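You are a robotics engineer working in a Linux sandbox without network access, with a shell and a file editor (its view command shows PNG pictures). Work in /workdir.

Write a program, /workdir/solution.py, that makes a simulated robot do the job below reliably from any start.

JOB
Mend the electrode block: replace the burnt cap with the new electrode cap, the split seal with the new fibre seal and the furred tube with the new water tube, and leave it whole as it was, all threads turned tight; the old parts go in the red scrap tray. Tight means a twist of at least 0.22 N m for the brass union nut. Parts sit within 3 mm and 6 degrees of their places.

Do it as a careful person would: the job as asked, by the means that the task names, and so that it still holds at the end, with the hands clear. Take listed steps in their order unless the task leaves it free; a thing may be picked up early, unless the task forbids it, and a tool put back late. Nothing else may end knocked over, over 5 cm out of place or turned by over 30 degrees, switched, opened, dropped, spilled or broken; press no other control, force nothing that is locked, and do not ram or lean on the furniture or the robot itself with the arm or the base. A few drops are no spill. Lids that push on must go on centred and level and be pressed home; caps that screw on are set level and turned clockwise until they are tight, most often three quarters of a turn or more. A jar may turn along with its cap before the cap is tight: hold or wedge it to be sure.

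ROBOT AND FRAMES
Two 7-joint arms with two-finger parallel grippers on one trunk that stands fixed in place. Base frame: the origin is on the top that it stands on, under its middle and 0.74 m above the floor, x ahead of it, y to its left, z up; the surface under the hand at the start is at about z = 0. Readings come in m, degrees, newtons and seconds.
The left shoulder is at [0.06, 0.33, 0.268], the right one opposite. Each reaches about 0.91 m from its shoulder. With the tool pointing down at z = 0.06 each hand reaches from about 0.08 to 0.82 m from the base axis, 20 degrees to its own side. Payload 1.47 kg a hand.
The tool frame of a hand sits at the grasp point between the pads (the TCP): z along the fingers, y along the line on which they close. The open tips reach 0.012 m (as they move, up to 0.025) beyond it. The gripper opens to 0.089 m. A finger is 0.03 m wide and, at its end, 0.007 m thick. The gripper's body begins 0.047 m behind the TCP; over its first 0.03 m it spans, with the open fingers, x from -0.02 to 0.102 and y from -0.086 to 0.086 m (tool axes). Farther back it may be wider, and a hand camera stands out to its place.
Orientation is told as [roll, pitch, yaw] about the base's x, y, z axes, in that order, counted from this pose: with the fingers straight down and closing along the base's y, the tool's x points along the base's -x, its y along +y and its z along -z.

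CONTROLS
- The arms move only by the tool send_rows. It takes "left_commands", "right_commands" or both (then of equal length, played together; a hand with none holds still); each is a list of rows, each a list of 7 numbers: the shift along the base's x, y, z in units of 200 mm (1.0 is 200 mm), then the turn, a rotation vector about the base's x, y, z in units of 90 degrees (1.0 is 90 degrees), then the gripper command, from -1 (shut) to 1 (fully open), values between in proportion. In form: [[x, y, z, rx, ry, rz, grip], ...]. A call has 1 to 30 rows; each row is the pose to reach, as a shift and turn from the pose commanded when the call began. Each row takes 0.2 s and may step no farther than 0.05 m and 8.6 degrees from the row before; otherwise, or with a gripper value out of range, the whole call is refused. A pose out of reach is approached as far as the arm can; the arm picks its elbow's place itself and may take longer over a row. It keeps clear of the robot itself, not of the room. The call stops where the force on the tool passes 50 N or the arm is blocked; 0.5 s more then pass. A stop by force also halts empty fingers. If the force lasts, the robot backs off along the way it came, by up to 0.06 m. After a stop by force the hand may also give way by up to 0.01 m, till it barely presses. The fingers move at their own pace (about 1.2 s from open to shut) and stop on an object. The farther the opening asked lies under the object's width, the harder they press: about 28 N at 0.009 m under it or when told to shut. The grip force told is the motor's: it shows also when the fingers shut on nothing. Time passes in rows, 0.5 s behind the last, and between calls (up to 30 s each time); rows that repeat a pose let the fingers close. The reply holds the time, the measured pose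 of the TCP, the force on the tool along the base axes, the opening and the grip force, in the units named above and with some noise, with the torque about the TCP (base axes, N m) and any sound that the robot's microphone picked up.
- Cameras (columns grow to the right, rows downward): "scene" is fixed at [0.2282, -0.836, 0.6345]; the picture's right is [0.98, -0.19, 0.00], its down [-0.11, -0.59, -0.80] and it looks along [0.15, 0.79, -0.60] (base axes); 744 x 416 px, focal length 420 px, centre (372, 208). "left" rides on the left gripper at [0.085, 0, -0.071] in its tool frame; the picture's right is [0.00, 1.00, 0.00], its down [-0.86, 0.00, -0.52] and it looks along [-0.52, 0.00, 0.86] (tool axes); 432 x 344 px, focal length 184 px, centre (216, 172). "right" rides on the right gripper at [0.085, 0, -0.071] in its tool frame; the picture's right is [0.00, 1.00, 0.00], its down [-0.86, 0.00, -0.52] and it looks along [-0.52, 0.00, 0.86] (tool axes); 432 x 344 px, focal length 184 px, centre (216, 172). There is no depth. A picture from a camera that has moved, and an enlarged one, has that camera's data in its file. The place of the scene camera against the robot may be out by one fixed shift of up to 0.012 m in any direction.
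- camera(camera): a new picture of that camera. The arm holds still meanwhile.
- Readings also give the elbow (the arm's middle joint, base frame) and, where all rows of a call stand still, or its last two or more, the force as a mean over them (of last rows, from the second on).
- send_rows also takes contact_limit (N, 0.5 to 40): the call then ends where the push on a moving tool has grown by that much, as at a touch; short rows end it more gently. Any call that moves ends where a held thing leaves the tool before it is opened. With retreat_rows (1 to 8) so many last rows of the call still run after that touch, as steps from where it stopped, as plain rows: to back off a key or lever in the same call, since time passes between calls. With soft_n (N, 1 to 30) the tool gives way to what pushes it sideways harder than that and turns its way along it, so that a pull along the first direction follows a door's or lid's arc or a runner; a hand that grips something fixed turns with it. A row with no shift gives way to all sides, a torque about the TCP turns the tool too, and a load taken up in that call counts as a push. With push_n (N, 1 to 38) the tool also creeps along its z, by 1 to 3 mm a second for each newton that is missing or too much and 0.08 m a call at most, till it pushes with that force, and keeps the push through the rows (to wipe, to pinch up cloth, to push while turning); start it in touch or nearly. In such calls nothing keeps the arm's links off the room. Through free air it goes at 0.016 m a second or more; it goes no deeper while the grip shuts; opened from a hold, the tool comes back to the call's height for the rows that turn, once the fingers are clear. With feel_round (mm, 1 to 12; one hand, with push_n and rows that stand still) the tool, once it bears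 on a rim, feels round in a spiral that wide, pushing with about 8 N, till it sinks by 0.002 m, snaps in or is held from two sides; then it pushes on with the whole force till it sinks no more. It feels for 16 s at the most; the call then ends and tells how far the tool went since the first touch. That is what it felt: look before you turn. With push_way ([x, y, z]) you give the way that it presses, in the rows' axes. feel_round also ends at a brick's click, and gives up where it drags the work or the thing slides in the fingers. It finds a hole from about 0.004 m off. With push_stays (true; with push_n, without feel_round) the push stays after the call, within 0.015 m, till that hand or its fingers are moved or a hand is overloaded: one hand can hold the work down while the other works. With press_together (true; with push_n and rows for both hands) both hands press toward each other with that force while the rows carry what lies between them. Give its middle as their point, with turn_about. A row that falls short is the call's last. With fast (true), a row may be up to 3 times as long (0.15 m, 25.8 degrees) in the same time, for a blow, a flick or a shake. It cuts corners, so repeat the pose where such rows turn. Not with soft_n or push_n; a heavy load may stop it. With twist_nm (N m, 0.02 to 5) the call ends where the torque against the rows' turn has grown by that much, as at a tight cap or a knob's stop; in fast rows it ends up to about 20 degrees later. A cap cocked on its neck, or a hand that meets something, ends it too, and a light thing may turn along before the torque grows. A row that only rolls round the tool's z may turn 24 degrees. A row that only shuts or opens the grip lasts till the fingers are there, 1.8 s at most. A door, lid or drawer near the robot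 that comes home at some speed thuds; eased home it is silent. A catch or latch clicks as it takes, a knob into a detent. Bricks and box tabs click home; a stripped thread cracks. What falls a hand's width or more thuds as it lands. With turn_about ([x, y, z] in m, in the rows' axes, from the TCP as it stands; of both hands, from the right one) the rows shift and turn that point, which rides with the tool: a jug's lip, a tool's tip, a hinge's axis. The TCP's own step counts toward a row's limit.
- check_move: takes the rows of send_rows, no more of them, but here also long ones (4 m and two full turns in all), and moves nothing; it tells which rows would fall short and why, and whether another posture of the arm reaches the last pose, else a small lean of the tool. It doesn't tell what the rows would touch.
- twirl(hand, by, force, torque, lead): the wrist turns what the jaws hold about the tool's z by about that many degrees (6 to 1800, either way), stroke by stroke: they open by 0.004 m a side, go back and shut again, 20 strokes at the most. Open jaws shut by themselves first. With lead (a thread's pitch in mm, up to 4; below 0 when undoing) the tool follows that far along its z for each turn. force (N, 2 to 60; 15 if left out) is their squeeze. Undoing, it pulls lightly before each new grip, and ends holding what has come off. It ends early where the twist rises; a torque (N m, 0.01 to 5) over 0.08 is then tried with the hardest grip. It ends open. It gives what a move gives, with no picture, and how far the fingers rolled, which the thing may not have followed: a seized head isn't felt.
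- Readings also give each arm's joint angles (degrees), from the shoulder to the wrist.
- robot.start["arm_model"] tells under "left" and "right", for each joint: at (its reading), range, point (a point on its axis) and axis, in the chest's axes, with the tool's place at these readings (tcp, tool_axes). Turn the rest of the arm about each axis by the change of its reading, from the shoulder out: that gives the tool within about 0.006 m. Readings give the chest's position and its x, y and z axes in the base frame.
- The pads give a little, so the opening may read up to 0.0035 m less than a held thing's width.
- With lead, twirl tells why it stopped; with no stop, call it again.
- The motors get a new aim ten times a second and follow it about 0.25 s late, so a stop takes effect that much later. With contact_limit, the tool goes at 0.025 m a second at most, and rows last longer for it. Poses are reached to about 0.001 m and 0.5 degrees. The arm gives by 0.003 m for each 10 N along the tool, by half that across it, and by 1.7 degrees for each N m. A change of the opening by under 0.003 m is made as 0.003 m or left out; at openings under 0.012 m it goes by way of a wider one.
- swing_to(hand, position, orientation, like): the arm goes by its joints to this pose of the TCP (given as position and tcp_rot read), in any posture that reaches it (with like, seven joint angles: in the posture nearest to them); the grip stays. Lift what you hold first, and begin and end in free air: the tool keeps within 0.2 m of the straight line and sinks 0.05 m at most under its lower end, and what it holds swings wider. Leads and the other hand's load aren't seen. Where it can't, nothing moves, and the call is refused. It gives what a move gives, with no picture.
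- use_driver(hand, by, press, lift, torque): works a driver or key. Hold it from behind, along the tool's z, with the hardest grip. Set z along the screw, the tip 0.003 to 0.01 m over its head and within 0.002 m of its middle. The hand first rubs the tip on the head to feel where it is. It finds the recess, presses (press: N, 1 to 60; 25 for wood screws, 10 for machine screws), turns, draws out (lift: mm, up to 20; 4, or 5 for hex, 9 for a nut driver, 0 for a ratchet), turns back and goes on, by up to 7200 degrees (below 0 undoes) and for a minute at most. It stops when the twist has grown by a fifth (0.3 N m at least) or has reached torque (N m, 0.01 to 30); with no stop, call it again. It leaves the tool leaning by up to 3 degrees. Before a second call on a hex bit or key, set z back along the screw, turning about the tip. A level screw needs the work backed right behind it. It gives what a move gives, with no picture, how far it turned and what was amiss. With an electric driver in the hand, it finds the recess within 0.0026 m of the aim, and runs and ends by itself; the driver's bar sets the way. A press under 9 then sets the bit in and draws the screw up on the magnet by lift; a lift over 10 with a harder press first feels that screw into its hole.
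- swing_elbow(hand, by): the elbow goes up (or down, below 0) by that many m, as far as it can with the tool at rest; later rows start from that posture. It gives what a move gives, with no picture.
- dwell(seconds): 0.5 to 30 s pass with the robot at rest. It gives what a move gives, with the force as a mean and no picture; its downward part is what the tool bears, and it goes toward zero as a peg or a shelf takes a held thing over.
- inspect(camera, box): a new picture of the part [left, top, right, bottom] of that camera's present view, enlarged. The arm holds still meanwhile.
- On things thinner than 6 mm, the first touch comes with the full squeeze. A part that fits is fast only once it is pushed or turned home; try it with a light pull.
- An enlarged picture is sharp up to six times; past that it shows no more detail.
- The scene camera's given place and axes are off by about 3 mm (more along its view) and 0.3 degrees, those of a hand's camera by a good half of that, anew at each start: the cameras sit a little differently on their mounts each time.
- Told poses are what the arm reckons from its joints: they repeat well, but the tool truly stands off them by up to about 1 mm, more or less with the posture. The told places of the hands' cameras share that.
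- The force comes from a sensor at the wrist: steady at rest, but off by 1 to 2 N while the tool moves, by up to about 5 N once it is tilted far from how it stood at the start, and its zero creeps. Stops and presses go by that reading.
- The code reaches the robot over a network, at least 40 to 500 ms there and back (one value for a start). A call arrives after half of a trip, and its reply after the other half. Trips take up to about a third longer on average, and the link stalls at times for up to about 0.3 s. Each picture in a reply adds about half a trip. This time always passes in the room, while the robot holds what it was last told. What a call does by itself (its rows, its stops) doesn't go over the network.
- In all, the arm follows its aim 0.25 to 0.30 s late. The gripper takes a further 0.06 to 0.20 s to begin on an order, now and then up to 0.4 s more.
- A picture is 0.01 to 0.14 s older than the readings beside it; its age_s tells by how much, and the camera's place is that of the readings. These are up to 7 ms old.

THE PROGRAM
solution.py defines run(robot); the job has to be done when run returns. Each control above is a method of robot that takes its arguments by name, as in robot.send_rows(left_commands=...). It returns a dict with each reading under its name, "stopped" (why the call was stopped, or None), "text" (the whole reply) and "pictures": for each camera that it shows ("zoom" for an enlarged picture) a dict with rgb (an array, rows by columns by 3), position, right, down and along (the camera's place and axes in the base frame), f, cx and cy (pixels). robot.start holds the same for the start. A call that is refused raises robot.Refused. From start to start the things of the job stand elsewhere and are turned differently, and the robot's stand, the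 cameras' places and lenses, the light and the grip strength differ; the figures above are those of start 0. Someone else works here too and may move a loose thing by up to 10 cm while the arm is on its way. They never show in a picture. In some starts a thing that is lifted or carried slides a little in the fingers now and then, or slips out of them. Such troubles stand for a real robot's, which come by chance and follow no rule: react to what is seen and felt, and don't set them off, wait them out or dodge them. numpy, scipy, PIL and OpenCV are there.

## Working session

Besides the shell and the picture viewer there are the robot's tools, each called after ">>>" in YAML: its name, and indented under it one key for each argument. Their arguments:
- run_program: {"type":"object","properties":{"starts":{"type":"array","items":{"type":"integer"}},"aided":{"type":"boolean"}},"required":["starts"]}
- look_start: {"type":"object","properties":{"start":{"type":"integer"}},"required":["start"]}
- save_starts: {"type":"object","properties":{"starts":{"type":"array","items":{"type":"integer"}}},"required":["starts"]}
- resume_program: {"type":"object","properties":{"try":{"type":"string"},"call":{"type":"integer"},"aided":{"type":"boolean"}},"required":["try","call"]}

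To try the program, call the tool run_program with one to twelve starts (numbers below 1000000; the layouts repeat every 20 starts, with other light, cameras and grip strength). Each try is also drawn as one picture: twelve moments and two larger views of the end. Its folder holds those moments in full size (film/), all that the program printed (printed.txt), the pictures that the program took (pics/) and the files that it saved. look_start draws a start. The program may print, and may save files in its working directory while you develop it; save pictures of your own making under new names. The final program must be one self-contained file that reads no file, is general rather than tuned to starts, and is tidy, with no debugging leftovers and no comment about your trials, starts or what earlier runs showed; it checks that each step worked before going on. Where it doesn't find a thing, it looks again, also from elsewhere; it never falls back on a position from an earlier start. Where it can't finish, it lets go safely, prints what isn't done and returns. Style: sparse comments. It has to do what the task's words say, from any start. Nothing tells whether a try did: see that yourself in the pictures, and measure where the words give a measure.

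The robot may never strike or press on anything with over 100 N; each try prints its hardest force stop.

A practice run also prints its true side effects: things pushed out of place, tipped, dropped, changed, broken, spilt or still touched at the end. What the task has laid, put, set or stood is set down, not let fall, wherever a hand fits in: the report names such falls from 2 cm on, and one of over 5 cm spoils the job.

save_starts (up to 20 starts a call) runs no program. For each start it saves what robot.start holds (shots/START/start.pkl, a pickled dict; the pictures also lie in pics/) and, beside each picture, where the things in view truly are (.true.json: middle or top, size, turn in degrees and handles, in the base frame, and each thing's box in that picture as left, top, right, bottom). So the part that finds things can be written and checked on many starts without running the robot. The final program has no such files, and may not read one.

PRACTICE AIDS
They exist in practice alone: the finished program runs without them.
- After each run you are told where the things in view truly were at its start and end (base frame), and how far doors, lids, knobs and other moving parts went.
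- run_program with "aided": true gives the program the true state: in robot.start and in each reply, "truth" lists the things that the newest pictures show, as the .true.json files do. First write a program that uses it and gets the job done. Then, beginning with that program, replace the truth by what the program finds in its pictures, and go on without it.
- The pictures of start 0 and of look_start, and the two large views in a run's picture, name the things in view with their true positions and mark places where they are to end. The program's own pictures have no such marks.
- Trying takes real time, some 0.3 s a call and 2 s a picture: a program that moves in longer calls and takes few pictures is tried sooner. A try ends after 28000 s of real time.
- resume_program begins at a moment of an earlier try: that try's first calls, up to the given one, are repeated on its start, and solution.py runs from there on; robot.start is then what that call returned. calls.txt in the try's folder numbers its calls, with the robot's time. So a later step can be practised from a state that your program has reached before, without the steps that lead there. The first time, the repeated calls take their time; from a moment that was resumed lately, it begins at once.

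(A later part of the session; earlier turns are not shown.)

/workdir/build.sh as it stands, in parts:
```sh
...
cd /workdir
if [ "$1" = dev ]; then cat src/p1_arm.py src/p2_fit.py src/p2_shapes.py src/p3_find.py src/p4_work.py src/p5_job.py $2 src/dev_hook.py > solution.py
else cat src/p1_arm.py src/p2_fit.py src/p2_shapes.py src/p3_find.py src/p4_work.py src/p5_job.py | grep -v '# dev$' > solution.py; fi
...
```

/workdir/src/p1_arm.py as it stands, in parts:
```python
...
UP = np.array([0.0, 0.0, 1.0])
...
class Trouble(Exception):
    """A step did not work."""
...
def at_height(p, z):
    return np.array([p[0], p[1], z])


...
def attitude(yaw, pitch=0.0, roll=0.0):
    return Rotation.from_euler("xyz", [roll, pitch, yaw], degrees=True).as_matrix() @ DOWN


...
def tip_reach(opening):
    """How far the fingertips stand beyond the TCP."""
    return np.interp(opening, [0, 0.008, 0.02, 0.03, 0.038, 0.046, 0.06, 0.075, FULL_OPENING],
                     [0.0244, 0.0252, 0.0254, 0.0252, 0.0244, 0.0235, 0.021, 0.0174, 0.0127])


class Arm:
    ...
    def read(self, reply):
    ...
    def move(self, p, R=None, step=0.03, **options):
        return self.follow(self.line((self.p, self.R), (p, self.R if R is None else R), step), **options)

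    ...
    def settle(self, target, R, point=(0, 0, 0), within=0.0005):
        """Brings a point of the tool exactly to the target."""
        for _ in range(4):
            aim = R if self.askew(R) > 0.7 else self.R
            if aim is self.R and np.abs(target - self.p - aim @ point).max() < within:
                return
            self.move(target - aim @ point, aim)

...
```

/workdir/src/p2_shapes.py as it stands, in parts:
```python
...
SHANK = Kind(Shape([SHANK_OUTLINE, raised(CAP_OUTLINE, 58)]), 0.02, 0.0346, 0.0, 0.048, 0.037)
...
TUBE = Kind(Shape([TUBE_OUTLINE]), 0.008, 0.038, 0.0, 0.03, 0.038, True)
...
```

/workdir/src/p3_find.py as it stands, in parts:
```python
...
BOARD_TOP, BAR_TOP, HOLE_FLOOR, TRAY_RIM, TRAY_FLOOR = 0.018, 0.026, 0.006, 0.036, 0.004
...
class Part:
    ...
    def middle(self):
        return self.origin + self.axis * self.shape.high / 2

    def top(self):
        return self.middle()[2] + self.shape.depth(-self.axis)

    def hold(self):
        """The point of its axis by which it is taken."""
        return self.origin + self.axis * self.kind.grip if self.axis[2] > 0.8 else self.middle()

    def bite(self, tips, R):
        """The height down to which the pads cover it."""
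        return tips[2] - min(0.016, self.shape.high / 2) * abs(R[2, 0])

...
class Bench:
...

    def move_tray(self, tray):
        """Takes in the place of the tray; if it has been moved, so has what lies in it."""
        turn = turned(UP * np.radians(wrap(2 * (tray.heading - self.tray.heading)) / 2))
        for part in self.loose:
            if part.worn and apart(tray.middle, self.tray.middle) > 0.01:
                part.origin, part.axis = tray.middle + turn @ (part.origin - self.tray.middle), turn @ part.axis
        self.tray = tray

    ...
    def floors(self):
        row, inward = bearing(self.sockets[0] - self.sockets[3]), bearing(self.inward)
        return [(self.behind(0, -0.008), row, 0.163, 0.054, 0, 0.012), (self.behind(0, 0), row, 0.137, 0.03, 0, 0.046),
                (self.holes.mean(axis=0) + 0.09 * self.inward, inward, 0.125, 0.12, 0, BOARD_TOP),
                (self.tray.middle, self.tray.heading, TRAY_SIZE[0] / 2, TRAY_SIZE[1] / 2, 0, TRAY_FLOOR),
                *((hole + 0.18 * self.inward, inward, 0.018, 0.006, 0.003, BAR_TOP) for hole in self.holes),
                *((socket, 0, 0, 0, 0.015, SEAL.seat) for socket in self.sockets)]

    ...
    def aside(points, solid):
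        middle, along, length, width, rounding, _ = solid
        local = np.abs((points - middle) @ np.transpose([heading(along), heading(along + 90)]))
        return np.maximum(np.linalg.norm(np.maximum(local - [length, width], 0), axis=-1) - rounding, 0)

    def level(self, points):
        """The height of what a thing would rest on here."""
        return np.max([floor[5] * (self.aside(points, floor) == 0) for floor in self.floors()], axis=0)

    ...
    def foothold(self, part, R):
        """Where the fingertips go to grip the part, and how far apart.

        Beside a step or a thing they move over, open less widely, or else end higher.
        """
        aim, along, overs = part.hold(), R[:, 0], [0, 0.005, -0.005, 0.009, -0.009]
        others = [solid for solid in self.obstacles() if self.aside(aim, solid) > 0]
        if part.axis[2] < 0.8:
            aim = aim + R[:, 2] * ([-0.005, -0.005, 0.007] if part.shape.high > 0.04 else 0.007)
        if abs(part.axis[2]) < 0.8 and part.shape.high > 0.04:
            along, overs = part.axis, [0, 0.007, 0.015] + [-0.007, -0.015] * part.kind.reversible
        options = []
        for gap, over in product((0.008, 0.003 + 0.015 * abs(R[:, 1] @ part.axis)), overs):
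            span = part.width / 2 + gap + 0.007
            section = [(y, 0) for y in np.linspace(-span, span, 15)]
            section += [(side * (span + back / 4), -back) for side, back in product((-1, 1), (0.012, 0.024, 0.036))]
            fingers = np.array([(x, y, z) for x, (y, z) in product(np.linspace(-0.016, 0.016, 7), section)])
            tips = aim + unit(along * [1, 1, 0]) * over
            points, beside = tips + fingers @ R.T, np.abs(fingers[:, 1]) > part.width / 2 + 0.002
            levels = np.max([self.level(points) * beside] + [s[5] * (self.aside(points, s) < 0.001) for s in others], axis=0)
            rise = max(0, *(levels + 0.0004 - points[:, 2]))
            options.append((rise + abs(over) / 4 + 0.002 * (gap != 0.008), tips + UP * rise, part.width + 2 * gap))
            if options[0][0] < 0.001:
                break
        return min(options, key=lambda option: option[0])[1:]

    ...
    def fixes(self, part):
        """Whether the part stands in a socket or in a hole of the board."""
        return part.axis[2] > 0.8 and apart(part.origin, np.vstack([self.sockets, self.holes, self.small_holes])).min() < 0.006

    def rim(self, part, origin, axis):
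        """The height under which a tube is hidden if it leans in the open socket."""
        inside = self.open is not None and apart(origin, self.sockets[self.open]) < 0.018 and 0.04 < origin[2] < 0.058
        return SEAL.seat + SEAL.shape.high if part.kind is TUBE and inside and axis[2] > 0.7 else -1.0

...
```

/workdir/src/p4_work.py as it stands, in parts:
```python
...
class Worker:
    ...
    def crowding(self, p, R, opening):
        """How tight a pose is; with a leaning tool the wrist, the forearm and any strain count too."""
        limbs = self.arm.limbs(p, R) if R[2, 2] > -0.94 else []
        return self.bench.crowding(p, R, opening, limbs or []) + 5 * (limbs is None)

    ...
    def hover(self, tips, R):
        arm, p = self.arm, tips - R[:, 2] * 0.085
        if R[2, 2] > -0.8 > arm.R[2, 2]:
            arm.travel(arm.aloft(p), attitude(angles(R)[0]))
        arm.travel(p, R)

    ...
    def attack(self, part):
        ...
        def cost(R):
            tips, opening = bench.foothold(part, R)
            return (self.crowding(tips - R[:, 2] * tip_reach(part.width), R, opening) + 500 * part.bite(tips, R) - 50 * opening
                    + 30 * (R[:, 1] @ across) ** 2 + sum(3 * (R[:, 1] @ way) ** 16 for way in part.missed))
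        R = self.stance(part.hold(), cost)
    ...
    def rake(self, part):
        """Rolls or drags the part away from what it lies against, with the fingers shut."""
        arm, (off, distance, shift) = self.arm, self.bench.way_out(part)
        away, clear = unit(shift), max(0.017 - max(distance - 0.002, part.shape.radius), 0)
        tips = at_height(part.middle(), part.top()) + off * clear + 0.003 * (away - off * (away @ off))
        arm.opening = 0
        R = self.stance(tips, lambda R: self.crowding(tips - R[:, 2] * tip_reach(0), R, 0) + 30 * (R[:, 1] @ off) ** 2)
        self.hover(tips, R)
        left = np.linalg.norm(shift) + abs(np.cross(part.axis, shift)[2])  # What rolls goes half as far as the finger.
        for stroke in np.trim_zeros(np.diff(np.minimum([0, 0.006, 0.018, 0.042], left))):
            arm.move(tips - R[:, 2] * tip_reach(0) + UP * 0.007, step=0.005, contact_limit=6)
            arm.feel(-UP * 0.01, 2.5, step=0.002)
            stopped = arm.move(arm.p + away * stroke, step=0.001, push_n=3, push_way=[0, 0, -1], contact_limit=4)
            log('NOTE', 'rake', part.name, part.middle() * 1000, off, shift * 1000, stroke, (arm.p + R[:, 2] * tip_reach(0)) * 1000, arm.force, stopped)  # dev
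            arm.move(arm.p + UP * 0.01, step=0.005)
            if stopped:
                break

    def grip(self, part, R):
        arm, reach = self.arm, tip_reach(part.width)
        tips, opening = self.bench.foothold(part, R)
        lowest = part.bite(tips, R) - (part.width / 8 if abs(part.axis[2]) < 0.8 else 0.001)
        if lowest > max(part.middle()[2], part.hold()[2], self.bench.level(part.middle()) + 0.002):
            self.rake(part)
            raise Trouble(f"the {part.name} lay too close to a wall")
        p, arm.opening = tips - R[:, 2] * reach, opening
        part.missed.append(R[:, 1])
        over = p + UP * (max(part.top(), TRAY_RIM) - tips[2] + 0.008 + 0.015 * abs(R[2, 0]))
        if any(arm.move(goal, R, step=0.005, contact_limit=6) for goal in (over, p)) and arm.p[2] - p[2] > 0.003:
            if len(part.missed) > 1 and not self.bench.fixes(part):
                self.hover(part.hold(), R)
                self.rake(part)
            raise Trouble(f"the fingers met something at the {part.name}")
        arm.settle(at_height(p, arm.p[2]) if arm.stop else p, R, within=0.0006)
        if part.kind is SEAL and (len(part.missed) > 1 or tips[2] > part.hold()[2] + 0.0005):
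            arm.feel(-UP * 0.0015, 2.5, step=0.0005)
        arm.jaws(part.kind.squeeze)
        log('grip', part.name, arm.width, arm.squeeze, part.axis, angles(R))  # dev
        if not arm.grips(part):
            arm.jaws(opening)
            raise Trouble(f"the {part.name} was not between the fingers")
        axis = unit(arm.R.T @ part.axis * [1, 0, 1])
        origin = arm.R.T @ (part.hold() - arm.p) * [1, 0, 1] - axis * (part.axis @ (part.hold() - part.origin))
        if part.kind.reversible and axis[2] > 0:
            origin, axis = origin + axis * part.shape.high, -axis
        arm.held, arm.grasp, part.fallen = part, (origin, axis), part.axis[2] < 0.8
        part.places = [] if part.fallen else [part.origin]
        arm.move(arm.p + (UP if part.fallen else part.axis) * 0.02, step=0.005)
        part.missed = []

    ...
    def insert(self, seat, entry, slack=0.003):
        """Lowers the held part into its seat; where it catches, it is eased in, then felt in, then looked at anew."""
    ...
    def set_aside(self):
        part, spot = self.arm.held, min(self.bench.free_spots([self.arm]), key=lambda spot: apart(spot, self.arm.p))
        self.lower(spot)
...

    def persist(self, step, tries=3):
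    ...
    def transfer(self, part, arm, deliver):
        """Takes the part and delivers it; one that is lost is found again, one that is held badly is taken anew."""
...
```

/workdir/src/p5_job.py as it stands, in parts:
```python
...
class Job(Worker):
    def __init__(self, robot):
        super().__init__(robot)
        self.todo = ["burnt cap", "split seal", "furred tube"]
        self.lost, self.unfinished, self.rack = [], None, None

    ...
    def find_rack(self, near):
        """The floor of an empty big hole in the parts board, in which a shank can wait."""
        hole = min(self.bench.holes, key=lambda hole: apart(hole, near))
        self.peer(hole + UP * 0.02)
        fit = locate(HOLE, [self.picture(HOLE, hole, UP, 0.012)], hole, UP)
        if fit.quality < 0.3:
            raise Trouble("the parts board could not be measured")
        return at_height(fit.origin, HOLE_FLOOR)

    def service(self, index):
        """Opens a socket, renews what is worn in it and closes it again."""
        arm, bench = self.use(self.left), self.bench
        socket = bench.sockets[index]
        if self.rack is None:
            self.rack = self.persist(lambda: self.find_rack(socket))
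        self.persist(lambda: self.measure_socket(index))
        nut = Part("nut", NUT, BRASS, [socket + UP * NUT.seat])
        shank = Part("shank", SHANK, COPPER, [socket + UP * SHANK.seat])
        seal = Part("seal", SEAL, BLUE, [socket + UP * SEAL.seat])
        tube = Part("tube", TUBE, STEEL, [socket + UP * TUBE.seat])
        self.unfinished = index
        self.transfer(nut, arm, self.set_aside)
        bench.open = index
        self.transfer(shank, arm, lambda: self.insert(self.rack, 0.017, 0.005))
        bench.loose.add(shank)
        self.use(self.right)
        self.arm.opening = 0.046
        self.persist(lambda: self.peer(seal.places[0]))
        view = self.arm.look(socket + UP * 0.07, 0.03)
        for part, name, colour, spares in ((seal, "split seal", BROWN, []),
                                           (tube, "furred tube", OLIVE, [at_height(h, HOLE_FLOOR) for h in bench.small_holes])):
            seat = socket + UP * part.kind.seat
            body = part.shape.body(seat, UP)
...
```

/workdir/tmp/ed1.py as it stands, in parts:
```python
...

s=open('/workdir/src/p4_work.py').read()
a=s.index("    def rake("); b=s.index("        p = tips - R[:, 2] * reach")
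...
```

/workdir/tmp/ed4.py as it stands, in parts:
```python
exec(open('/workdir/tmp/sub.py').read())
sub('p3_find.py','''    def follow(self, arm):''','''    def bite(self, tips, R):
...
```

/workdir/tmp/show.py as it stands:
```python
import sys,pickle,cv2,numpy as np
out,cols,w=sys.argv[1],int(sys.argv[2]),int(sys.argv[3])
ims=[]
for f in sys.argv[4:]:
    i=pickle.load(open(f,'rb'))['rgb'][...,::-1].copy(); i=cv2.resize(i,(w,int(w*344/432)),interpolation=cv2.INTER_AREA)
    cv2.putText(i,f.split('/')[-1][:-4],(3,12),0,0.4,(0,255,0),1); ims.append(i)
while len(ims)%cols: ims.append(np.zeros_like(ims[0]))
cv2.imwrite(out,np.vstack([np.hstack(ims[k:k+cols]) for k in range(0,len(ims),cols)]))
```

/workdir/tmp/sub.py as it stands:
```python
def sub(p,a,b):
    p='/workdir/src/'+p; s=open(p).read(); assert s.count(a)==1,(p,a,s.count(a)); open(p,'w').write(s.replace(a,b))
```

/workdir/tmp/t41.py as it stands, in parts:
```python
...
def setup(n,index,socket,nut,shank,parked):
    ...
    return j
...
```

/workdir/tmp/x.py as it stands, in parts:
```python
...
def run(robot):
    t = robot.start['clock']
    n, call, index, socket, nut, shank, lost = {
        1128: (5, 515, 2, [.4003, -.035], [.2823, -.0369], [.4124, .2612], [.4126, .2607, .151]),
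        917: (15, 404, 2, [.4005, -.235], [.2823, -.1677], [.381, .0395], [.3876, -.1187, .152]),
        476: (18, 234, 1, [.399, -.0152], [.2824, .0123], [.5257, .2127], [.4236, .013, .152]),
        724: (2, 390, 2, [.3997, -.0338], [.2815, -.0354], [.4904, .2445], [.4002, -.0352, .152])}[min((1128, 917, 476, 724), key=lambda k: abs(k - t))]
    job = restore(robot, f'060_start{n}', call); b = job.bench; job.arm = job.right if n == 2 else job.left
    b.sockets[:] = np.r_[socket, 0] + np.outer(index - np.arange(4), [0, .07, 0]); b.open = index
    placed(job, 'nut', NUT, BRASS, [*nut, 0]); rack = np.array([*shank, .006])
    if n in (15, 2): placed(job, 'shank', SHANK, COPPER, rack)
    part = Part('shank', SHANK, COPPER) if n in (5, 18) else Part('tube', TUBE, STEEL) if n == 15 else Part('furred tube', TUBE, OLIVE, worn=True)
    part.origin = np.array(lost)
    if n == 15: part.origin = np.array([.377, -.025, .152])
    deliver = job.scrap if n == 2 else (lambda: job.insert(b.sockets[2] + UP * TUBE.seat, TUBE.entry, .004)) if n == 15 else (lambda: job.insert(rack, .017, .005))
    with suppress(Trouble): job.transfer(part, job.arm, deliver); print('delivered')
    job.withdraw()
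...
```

View /workdir/tmp/a.png

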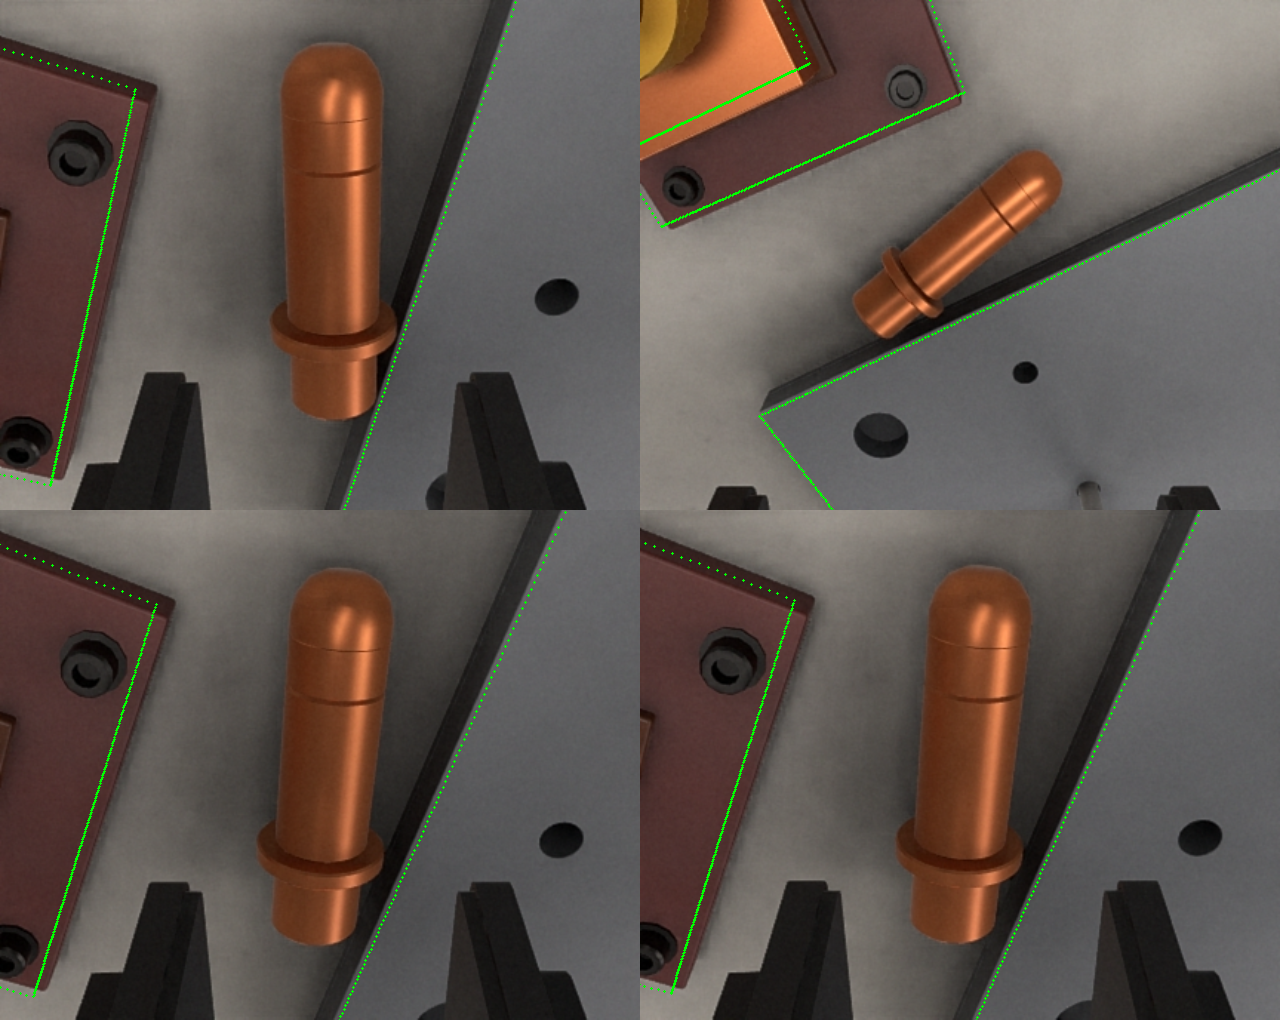

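```bash
cd /workdir && grep -E "genexpr|rake" runs/065_start5/moves.txt | sed 's/j \[[^]]*\]//; s/send<[a-z<>_]*//; s/stopped in row \([0-9]*\).*/STOP \1/' | cut -c1-190 | sed -n '1,22p'; grep -E "c16 p5" runs/065_start5/log.txt | cut -c1-120; python tmp/show.py tmp/a.png 2 500 runs/065_start5/00[45]_*.pkl
```

```text
149 1497.8 l  (11, ([  1.05,  -0.15, -53.69])) {'contact_limit': 6} -> [357.5 206.8  60.3] [ -0.2  -0.1 -82.7] F [-0.3 -0.8 -0.3] w 0.0 23.1  
151 1501.5 l  (6, ([ 1.55, -5.8 ,  0.  ])) {'push_n': 3, 'push_way': [0, 0, -1], 'contact_limit': 4} -> [358.5 204.5  46.7] [ -0.2  -0.1 -82.7] F [-0.3 -0.4 -0.2] w 0.0 22.6  STOP 5
152 1502.9 l  (3, ([ 0.,  0., 10.])) {} -> [358.2 205.   56.4] [ -0.1  -0.1 -82.7] F [-0.7 -0.4 -0.8] w 0.0 22.8  
159 1521.2 l  (6, ([-14.3 ,  -4.74, -25.  ])) {'contact_limit': 6} -> [343.6 199.6  69.5] [ 0.1 -0.1 22.2] F [-0.7 -0.8  0. ] w 0.0283 0.1  
160 1523.9 l  (8, ([  0.2 ,   0.06, -37.7 ])) {'contact_limit': 6} -> [343.8 199.5  35.1] [-0.3 -0.1 22.3] F [-0.7 -0.5  0.9] w 0.0288 0.2  STOP 8
168 1548.4 l  (6, ([ -6.92,  -2.4 , -25.6 ])) {'contact_limit': 6} -> [351.9 202.4  69.1] [-0.1  0.1 17.4] F [-0.1 -0.3 -0.2] w 0.0255 0.1  
169 1551.1 l  (8, ([ -0.12,   0.1 , -37.3 ])) {'contact_limit': 6} -> [351.4 202.6  35.2] [ 0.   0.1 17.4] F [-0.7 -0.6  0.4] w 0.0255 0.2  STOP 8
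173 1565.8 l  (11, ([  0.27,  -0.03, -53.93])) {'contact_limit': 6} -> [358.6 204.6  57.2] [  0.    0.  -77.9] F [-0.4 -0.7  0. ] w 0.0 22.7  
175 1569.1 l  (7, ([ 2.05, -5.64,  0.  ])) {'push_n': 3, 'push_way': [0, 0, -1], 'contact_limit': 4} -> [358.9 204.2  46.6] [  0.    0.  -77.9] F [-0.7 -1.   0.3] w 0.0 23.1  STOP 3
176 1570.5 l  (3, ([ 0.,  0., 10.])) {} -> [358.6 204.5  56.3] [  0.1   0.  -77.9] F [-0.3 -0.6 -0.6] w 0.0 22.9  
183 1591.0 l  (6, ([-15.39,  -4.75, -24.9 ])) {'contact_limit': 6} -> [342.6 200.1  69.1] [  -0.1   -0.2 -177.5] F [ 0.1 -0.6 -0.1] w 0.0328 0.1  
184 1593.7 l  (8, ([  0.31,  -0.05, -37.3 ])) {'contact_limit': 6} -> [343.2 200.4  34.9] [   0.1    0.3 -177.9] F [-0.1 -0.1  0.5] w 0.0328 0.6  STOP 8
187 1603.3 l  (11, ([  1.03,   0.15, -53.01])) {'contact_limit': 6} -> [357.9 204.6  57.1] [  0.1  -0.3 -77.8] F [-0.4 -0.4 -0.2] w 0.0 22.8  
189 1606.6 l  (7, ([ 2.05, -5.64,  0.  ])) {'push_n': 3, 'push_way': [0, 0, -1], 'contact_limit': 4} -> [358.5 204.1  46.5] [  0.1  -0.3 -77.8] F [-0.2 -0.5  0.2] w 0.0 23.1  STOP 3
190 1608.0 l  (3, ([ 0.,  0., 10.])) {} -> [357.7 204.2  56.2] [  0.1  -0.3 -77.8] F [ 0.1 -0.4 -0.2] w 0.0 22.0  
197 1626.9 l  (7, ([-13.97,  -5.46, -26.2 ])) {'contact_limit': 6} -> [343.9 199.   68.8] [ 0.2  0.1 22.3] F [-0.3 -0.2 -0.5] w 0.0283 0.1  
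198 1629.6 l  (8, ([  0.03,   0.84, -37.  ])) {'contact_limit': 6} -> [343.9 200.   35. ] [-0.1 -0.4 22.4] F [-0.6  0.   0.4] w 0.0283 0.0  STOP 8
202 1644.0 l  (11, ([  0.56,   0.41, -53.01])) {'contact_limit': 6} -> [358.6 204.3  57.5] [ -0.1   0.2 -78.2] F [ 0.1  0.  -0.3] w 0.0 22.7  
204 1647.3 l  (7, ([ 2.05, -5.64,  0.  ])) {'push_n': 3, 'push_way': [0, 0, -1], 'contact_limit': 4} -> [359.5 203.6  46.7] [ -0.1   0.2 -78.2] F [ 0.  -0.5  0.1] w 0.0 22.6  STOP 3
205 1648.8 l  (3, ([ 0.,  0., 10.])) {} -> [359.  203.8  56.2] [ -0.1   0.2 -78.2] F [-0.1 -0.2 -0.1] w 0.0 22.6  
213 1672.0 l  (5, ([  7.69,  14.46, -14.28])) {'contact_limit': 6} -> [342.4 193.7  73.7] [  -0.4   24.3 -133.1] F [-0.8 -0.5 -0.7] w 0.0364 0.1  
214 1674.5 l  (8, ([  0.39,  -0.54, -38.7 ])) {'contact_limit': 6} -> [342.7 193.1  42.4] [   0.    24.1 -132.9] F [-1.1 -0.5 -0.5] w 0.0364 0.0  STOP 8
[1165s c16 p5]   hyp 0.3 1.11 0.0 True [-0.93 -0.34 -0.13]
[1165s c16 p5]   hyp 0.3 1.12 0.0 True [-0.93 -0.34 -0.13]
[1165s c16 p5]   hyp 0.3 1.1 0.0 True [-0.93 -0.34 -0.13]
[1165s c16 p5]   hyp 0.24 1.09 0.0 False [-0.91 -0.41  0.1 ]
[1165s c16 p5]   hyp 0.26 1.01 0.0 False [0.93 0.35 0.13]
[1165s c16 p5]   hyp 0.21 1.02 0.0 False [0.95 0.32 0.03]
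[1165s c16 p5]   hyp 0.26 1.0 0.0 False [0.93 0.35 0.11]
[1165s c16 p5]   hyp 0.25 1.0 0.03 False [0.92 0.33 0.2 ]
[1165s c16 p5] recognise shank [367.03 206.69  14.  ] None
```

View /workdir/tmp/a.png

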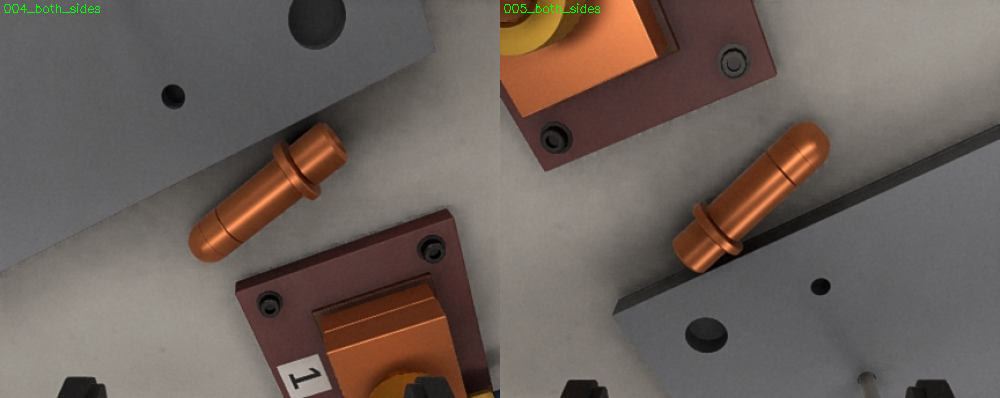

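```bash
cd /workdir && cat > tmp/t42.py <<'E'
exec(open('/workdir/tmp/t41.py').read().split('j=setup(15')[0])
j=setup(5,2,[.4003,-.035],[.2823,-.0369],[.4124,.2612],False); b=j.bench
for p,yaw,w in (([343.8,199.5],22.3,28.8),([351.4,202.6],17.4,25.5),([343.2,200.4],-177.9,32.8)):
    R=attitude(yaw); c=np.r_[p,0]/1000
    pts=np.array([c+R@[x,s*w/2000,0] for x in (-.015,.015) for s in (-1,1)])
    print([round(1000*b.aside(pts,f).min(),1) for f in b.floors()[:3]])
E
python tmp/t42.py
```

```text
[np.float64(17.7), np.float64(55.3), np.float64(7.8)]
[np.float64(22.9), np.float64(57.1), np.float64(7.9)]
[np.float64(21.6), np.float64(48.9), np.float64(8.0)]
```

```bash
cd /workdir && cat > tmp/ed5.py <<'E'
exec(open('/workdir/tmp/sub.py').read())
sub('p3_find.py','(0.012, 0.024, 0.036))]','(0.006, 0.012, 0.024, 0.036))]')
sub('p3_find.py','part.kind is TUBE and inside and axis[2] > 0.7','part.kind is TUBE and inside and axis[2] > 0.6')
sub('p4_work.py','push_way=[0, 0, -1], contact_limit=4)','push_way=[0, 0, -1], contact_limit=7)')
s=open('/workdir/src/p4_work.py').read()
a=s.index("    def grip("); b=s.index("        arm.settle(at_height(p, arm.p[2]) if arm.stop")
s=s[:a]+'''    def grip(self, part, R):
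        arm, bench, reach = self.arm, self.bench, R[:, 2] * tip_reach(part.width)
        tips, opening = bench.foothold(part, R)
        needed = max(part.middle()[2], part.hold()[2], bench.level(part.middle()) + 0.002)
        needed += part.width / 8 if abs(part.axis[2]) < 0.8 else 0.001
        if part.bite(tips, R) > needed:
            self.rake(part)
            raise Trouble(f"the {part.name} lay too close to a wall")
        p, arm.opening = tips - reach, opening
        part.missed.append(R[:, 1])
        over = p + UP * (max(part.top(), TRAY_RIM) - tips[2] + 0.008 + 0.015 * abs(R[2, 0]))
        if (any(arm.move(goal, R, step=0.005, contact_limit=6) for goal in (over, p))
                and arm.p[2] > p[2] + 0.003 and part.bite(arm.p + reach, R) > needed):
            if len(part.missed) > 1 and not bench.fixes(part):
                self.hover(part.hold(), R)
                self.rake(part)
            raise Trouble(f"the fingers met something at the {part.name}")
'''+s[b:]
open('/workdir/src/p4_work.py','w').write(s)
sub('p4_work.py','''        arm.move(arm.p + (UP if part.fallen else part.axis) * 0.02, step=0.005)''','''        arm.move(arm.p + (part.axis if bench.rim(part, part.origin, part.axis) > 0 else UP) * 0.02, step=0.005)''')
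sub('p5_job.py','''        self.lost, self.unfinished, self.rack = [], None, None''','''        self.lost, self.unfinished = [], None''')
sub('p5_job.py','''        if self.rack is None:
            self.rack = self.persist(lambda: self.find_rack(socket))
''','''        rack = self.persist(lambda: self.find_rack(socket))
''')
sub('p5_job.py','''        self.transfer(shank, arm, lambda: self.insert(self.rack, 0.017, 0.005))
''','''        self.transfer(shank, arm, lambda: self.shelve(rack))
''')
sub('p5_job.py','''        return at_height(fit.origin, HOLE_FLOOR)
''','''        self.bench.shift_board(at_height(fit.origin - hole, 0))
        return at_height(fit.origin, HOLE_FLOOR)

    def shelve(self, rack):
        """Stands the held shank in the rack, or on the table if it does not go in."""
        try:
            self.insert(rack, 0.017, 0.005)
        except Trouble:
            if not self.arm.held:
                raise
            self.set_aside()
''')
sub('p3_find.py','''    def move_tray(self, tray):''','''    def shift_board(self, shift):
        self.holes, self.small_holes = self.holes + shift, self.small_holes + shift

    def move_tray(self, tray):''')
E
python tmp/ed5.py; sed -i 's/lambda: job.insert(rack, .017, .005)/lambda: job.shelve(rack)/' tmp/e11.py; sed -i 's/    if n == 15: part.origin.*/    if n == 15: part.origin = np.array([.377, -.025, .152])\n    if n == 5: part.origin = np.array([.358, .204, .152])/' tmp/e11.py;  cat tmp/rs.py tmp/e11.py > tmp/x.py && ./build.sh dev tmp/x.py
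```

```text
(no output)
```

>>> resume_program:
  try: "060_start5"
  call: 515
  aided: true

```text
start 5: the program ran to its end; ended at 1477 s after 150 calls; force stops 0; side effects: none; picture: runs/067_start5/film.png
truly, at the start (base frame, m): electrode shank middle [0.4, 0.105, 0.081], turned -90.0 degrees; fibre seal middle [0.221, 0.365, 0.028], turned -85.0 degrees; electrode shank middle [0.4, 0.035, 0.081], turned -90.0 degrees; water tube middle [0.348, 0.316, 0.032], turned -85.0 degrees; electrode shank middle [0.4, -0.035, 0.081], turned -90.0 degrees; electrode shank middle [0.4, -0.105, 0.081], turned -90.0 degrees; brass union nut middle [0.4, 0.105, 0.065], turned -90.0 degrees; electrode cap middle [0.226, 0.052, 0.011], turned -164.0 degrees; brass union nut middle [0.4, 0.035, 0.065], turned -90.0 degrees; electrode cap middle [0.4, 0.035, 0.117], turned -90.0 degrees; brass union nut middle [0.4, -0.035, 0.065], turned -90.0 degrees; electrode cap middle [0.4, -0.035, 0.117], turned -90.0 degrees; brass union nut middle [0.4, -0.105, 0.065], turned -90.0 degrees; electrode cap middle [0.4, -0.105, 0.117], turned -90.0 degrees; burnt cap middle [0.4, 0.105, 0.117], turned -90.0 degrees; scrap tray top [0.288, -0.273, 0.004], turned -108.0 degrees
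truly, at the end (base frame, m): electrode shank middle [0.4, 0.105, 0.081], turned -90.0 degrees; electrode shank middle [0.4, 0.035, 0.081], turned 49.0 degrees; water tube middle [0.348, 0.316, 0.032], turned -85.0 degrees; fibre seal middle [0.4, -0.035, 0.064], turned -90.0 degrees; electrode shank middle [0.413, 0.262, 0.04], turned 124.0 degrees; electrode shank middle [0.4, -0.105, 0.081], turned -90.0 degrees; brass union nut middle [0.4, 0.105, 0.065], turned -90.0 degrees; electrode cap middle [0.4, 0.105, 0.118], turned -139.0 degrees; brass union nut middle [0.4, 0.035, 0.065], turned 12.0 degrees; electrode cap middle [0.4, 0.035, 0.117], turned 49.0 degrees; brass union nut middle [0.281, -0.037, 0.011], turned 108.0 degrees; electrode cap middle [0.413, 0.262, 0.075], turned 124.0 degrees; brass union nut middle [0.4, -0.105, 0.065], turned -90.0 degrees; electrode cap middle [0.4, -0.105, 0.117], turned -90.0 degrees; furred tube middle [0.4, -0.035, 0.056], turned -90.0 degrees
[1150s c8 p2] NOTE take shank [370. 203.  10.] [-0.94 -0.34 -0.08] [18.  0.  0.] [array([363.1, 200.6,   3.2]), np.float64(27.0)]
[1185s c25 p5] NOTE take shank [281. 155.  10.] [-0.4  -0.91 -0.09] [-114.   45.    0.] [array([279.8, 151.3,  11.7]), np.float64(36.0)]
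[1215s c36 p6] NOTE take shank [208.  83.  40.] [0. 0. 1.] [1. 0. 0.] [array([208.3,  82.8,  34.6]), np.float64(36.0)]
[1229s c43 p6] SLIP shank [275.55 109.66 151.67] 0.0 22.3
Trying again: the shank slipped.
[1268s c60 p13] NOTE take shank [208. 142.  10.] [-0.14  0.99 -0.08] [ 98. -24.  -0.] [array([208.7, 139.7,   7. ]), np.float64(36.0)]
Trying again: the shank was not between the fingers.
[1295s c70 p16] NOTE take shank [208. 142.   9.] [-0.14  0.99 -0.07] [ 98. -24.   0.] [array([208.5, 140.3,   7. ]), np.float64(36.0)]
Trying again: the shank was not between the fingers.
[1322s c81 p19] NOTE take shank [208. 140.   9.] [-0.15  0.99 -0.07] [113. -24.  -0.] [array([208.9, 138.4,   7. ]), np.float64(36.0)]
Trying again: the shank was not between the fingers.
[1348s c91 p22] NOTE take shank [210. 142.  10.] [-0.27  0.96 -0.07] [123. -24.   0.] [array([210.6, 140.5,   7. ]), np.float64(36.0)]
Trying again: the shank was not between the fingers.
[1376s c103 p25] NOTE take shank [210. 143.  10.] [-0.44  0.9  -0.07] [134. -24.   0.] [array([211.9, 141.8,   7. ]), np.float64(36.0)]
[1416s c119 p28] NOTE take shank [203.  42.  10.] [ 0.73  0.68 -0.1 ] [43. 45.  0.] [array([205.3,  44. ,  11.7]), np.float64(36.0)]
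[1446s c134 p29] NOTE take shank [197. 130.  40.] [0. 0. 1.] [5. 0. 0.] [array([196.8, 130.4,  34.6]), np.float64(36.0)]
delivered
```

>>> resume_program:
  try: "060_start18"
  call: 234
  aided: true

```text
start 18: the program ran to its end; ended at 612 s after 60 calls; force stops 0; side effects: none; picture: runs/068_start18/film.png
truly, at the start (base frame, m): electrode shank middle [0.4, 0.055, 0.081], turned -90.0 degrees; fibre seal middle [0.318, 0.276, 0.028], turned -74.0 degrees; electrode shank middle [0.4, -0.015, 0.081], turned -90.0 degrees; water tube middle [0.452, 0.253, 0.032], turned -74.0 degrees; electrode shank middle [0.4, -0.085, 0.081], turned -90.0 degrees; electrode shank middle [0.4, -0.155, 0.081], turned -90.0 degrees; brass union nut middle [0.4, 0.055, 0.065], turned -90.0 degrees; electrode cap middle [0.29, 0.096, 0.011], turned 98.0 degrees; brass union nut middle [0.4, -0.015, 0.065], turned -90.0 degrees; electrode cap middle [0.4, -0.015, 0.117], turned -90.0 degrees; brass union nut middle [0.4, -0.085, 0.065], turned -90.0 degrees; electrode cap middle [0.4, -0.085, 0.117], turned -90.0 degrees; brass union nut middle [0.4, -0.155, 0.065], turned -90.0 degrees; electrode cap middle [0.4, -0.155, 0.117], turned -90.0 degrees; burnt cap middle [0.4, 0.055, 0.117], turned -90.0 degrees; scrap tray top [0.221, -0.124, 0.004], turned -105.0 degrees
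truly, at the end (base frame, m): electrode shank middle [0.4, 0.055, 0.081], turned -90.0 degrees; water tube middle [0.4, -0.015, 0.056], turned -91.0 degrees; fibre seal middle [0.318, 0.276, 0.028], turned -74.0 degrees; electrode shank middle [0.527, 0.212, 0.04], turned -7.0 degrees; water tube middle [0.452, 0.253, 0.032], turned -74.0 degrees; electrode shank middle [0.4, -0.085, 0.081], turned -90.0 degrees; electrode shank middle [0.4, -0.155, 0.081], turned -90.0 degrees; brass union nut middle [0.4, 0.055, 0.065], turned -90.0 degrees; electrode cap middle [0.4, 0.055, 0.118], turned -67.0 degrees; brass union nut middle [0.284, 0.017, 0.011], turned 127.0 degrees; electrode cap middle [0.527, 0.212, 0.075], turned -7.0 degrees; brass union nut middle [0.4, -0.085, 0.065], turned -90.0 degrees; electrode cap middle [0.4, -0.085, 0.117], turned -90.0 degrees; brass union nut middle [0.4, -0.155, 0.065], turned -90.0 degrees; electrode cap middle [0.4, -0.155, 0.117], turned -90.0 degrees; burnt cap middle [0.232, -0.119, 0.014], turned 23.0 degrees
[528s c20 p7] NOTE take shank [290. -36.  11.] [ 0.99 -0.05 -0.12] [27. 24.  0.] [array([306.4, -35.7,   7. ]), np.float64(36.0)]
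[562s c35 p10] NOTE take shank [255.  82.  12.] [ 0.6   0.8  -0.09] [53. 45.  0.] [array([256.7,  85. ,  11.7]), np.float64(36.0)]
[585s c45 p11] NOTE take shank [184.  84.  40.] [0. 0. 1.] [-3.  0.  0.] [array([184.2,  84. ,  34.7]), np.float64(36.0)]
delivered
```

```bash
cd /workdir && grep -E "\] grip" runs/067_start5/log.txt | cut -c1-120; grep -E "genexpr" runs/067_start5/moves.txt | sed 's/j \[[^]]*\]//; s/send<[a-z<>_]*//; s/stopped in row \([0-9]*\).*/STOP \1/' | cut -c1-190 | sed -n '7,12p'; python tmp/show.py tmp/a.png 2 500 runs/067_start5/01[23]_*.pkl
```

```text
[1158s c12 p2] grip shank 0.0193 27.9 [-0.94 -0.34 -0.08] [18.01  0.    0.  ]
[1192s c28 p5] grip shank 0.0193 27.8 [-0.4  -0.91 -0.09] [-113.81   45.      0.  ]
[1222s c40 p6] grip shank 0.0199 27.9 [0. 0. 1.] [1.35 0.   0.  ]
[1276s c63 p13] grip shank 0.0269 27.3 [-0.14  0.99 -0.08] [ 97.9  -24.23  -0.  ]
[1302s c73 p16] grip shank 0.0269 27.4 [-0.14  0.99 -0.07] [ 97.74 -24.23   0.  ]
[1329s c84 p19] grip shank 0.0269 27.7 [-0.15  0.99 -0.07] [112.8  -24.23  -0.  ]
[1356s c95 p22] grip shank 0.0269 28.3 [-0.27  0.96 -0.07] [123.26 -24.23   0.  ]
[1384s c107 p25] grip shank 0.0193 28.0 [-0.44  0.9  -0.07] [133.84 -24.23   0.  ]
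[1428s c126 p28] grip shank 0.0193 27.6 [ 0.73  0.68 -0.1 ] [42.57 45.    0.  ]
[1452s c137 p29] grip shank 0.0193 28.0 [0. 0. 1.] [4.85 0.   0.  ]
61 1271.2 l  (6, ([ -3.71,  25.4 , -13.68])) {'contact_limit': 6} -> [210.2 129.1  72.6] [ -0.2 -24.3  98. ] F [-0.8 -0.5  0. ] w 0.0361 0.0  
62 1273.9 l  (9, ([ -0.11,   0.3 , -42.47])) {'contact_limit': 6} -> [209.7 129.8  30.6] [  0.4 -24.2  97.8] F [-0.5 -0.3 -0.2] w 0.0361 0.0  
71 1297.5 l  (6, ([ -3.6 ,  26.79, -12.78])) {'contact_limit': 6} -> [210.  130.3  74. ] [  0.  -24.1  97.6] F [-0.7 -0.8  0. ] w 0.0361 0.0  
72 1300.2 l  (9, ([ -0.1 ,  -0.31, -43.87])) {'contact_limit': 6} -> [210.  130.1  29.6] [  0.  -24.2  97.6] F [-0.7 -0.7  0.3] w 0.0361 0.1  
82 1324.3 l  (6, ([ -9.47,  22.1 , -13.48])) {'contact_limit': 6} -> [213.3 128.2  73.1] [ -0.2 -24.2 112.7] F [-0.6 -0.6  0.5] w 0.0361 0.0  
83 1326.9 l  (9, ([ -0.37,   0.6 , -42.97])) {'contact_limit': 6} -> [213.  128.7  30.2] [ -0.2 -24.2 112.7] F [-0.5 -0.7  0.5] w 0.0361 0.0  
```

View /workdir/tmp/a.png

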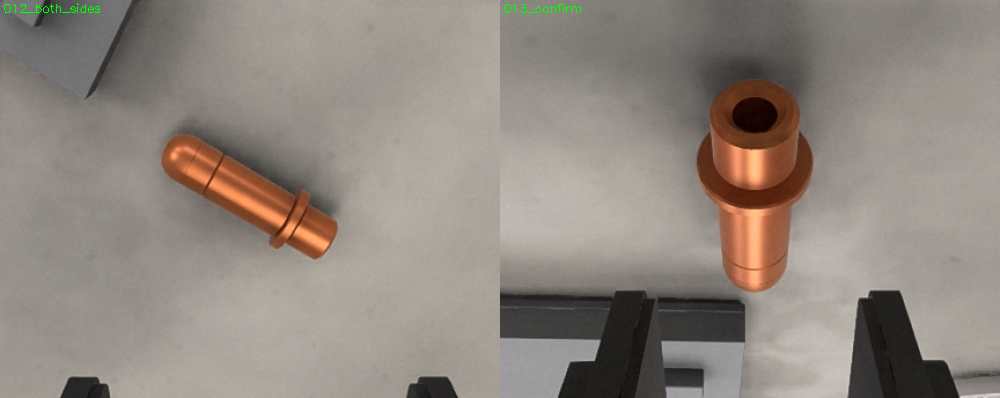

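```bash
cd /workdir && cat > tmp/ed6.py <<'E'
exec(open('/workdir/tmp/sub.py').read())
sub('p3_find.py','''        if abs(part.axis[2]) < 0.8 and part.shape.high > 0.04:
            along, overs = part.axis, [0, 0.007, 0.015] + [-0.007, -0.015] * part.kind.reversible
''','''        if abs(part.axis[2]) < 0.8 and part.kind is TUBE:
            along, overs = part.axis, [0, 0.007, -0.007, 0.015, -0.015]
        if abs(part.axis[2]) < 0.8 and part.kind is SHANK:  # The pads must stay off its collar.
            along, overs = part.axis, [0.008, 0.016] if R[:, 2] @ part.axis > 0.2 else [0, 0.008, 0.016]
''')
sub('p4_work.py','''            return (self.crowding(tips - R[:, 2] * tip_reach(part.width), R, opening) + 500 * part.bite(tips, R) - 50 * opening
''','''            shallow = max(part.bite(tips, R) - part.hold()[2] + 0.007 * (axis[2] < 0.8), 0)
            return (self.crowding(tips - R[:, 2] * tip_reach(part.width), R, opening) + 500 * shallow - 50 * opening
''')
E
python tmp/ed6.py; python tmp/t41.py | cut -c1-100; python tmp/t23.py | head -8; sed -i 's/^SEED = .*/SEED = 5/' tmp/e10.py; ./build.sh dev tmp/e10.py; cp -r src keep/src_v11
```

```text
[377, -25, 4] R [12. 24.  0.] tips [393.6 -21.3   8. ] open 14.5 crowd 3.16 low 1.5 way [array([   0
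[377, -22, 4] R [ 7. 24.  0.] tips [385.9 -20.2   7. ] open 17.0 crowd 4.57 low 0.4 way [array([   0
[377, -19, 4] R [12. 24.  0.] tips [379.  -18.6   7. ] open 14.3 crowd 5.41 low 0.4 way [array([   0
[377, -16, 4] R [-163.   24.    0.] tips [381.9 -15.1   8. ] open 16.5 crowd 3.69 low 1.5 way [array
[377, -13, 4] R [ 18. -24.  -0.] tips [375.  -13.6   7. ] open 16.6 crowd 3.84 low 0.4 way [array([ 
[373, 180, 11] R [14. 24.  0.] tips [367.1 179.4  19. ] open 36.0 crowd 2.56 low 12.4 way [array([  
[371, 200, 11] R [-168.    0.    0.] tips [371. 200.   4.] open 26.8 crowd 2.02 low 4.0 way [array([
[290, -36, 12] R [ 2. 24.  0.] tips [308.  -36.7  32. ] open 36.0 crowd 3.05 low 25.5 way [array([25
[287, -19, 11] R [-12.  24.   0.] tips [304.8 -22.2  15.8] open 27.1 crowd 3.53 low 9.3 way [array([
[131.468   0.      0.   ] [-0.006  0.007  0.011] 2.6418039798736572
[-8.2  0.   0. ] [-0.009  0.001 -0.007]
0 cap w -120 [0. 0. 0.] 36 | seal w  -20 [0. 0. 0.] 46 | old w  -90 [0. 0. 0.] 46 | tube w -115 [0. 0. 0.] 24
1 cap w -100 [0. 0. 0.] 36 | seal w  -30 [0. 0. 0.] 46 | old w  -85 [0. 0. 0.] 46 | tube w -105 [0. 0. 0.] 24
2 cap w   -0 [0. 0. 3.] 36 | seal w    0 [0. 0. 0.] 46 | old w  -85 [0. 0. 0.] 46 | tube w -105 [0. 0. 0.] 24
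3 cap w -125 [0. 0. 0.] 36 | seal w   15 [0. 0. 0.] 46 | old w  -85 [0. 0. 0.] 46 | tube w -105 [0. 0. 0.] 24
4 cap w -120 [0. 0. 0.] 36 | seal w   10 [0. 0. 0.] 46 | old w  -85 [0. 0. 0.] 46 | tube w -110 [0. 0. 0.] 24
5 cap w -120 [0. 0. 0.] 36 | seal w   -5 [0. 0. 0.] 46 | old w  -85 [0. 0. 0.] 46 | tube w -105 [0. 0. 0.] 24
```

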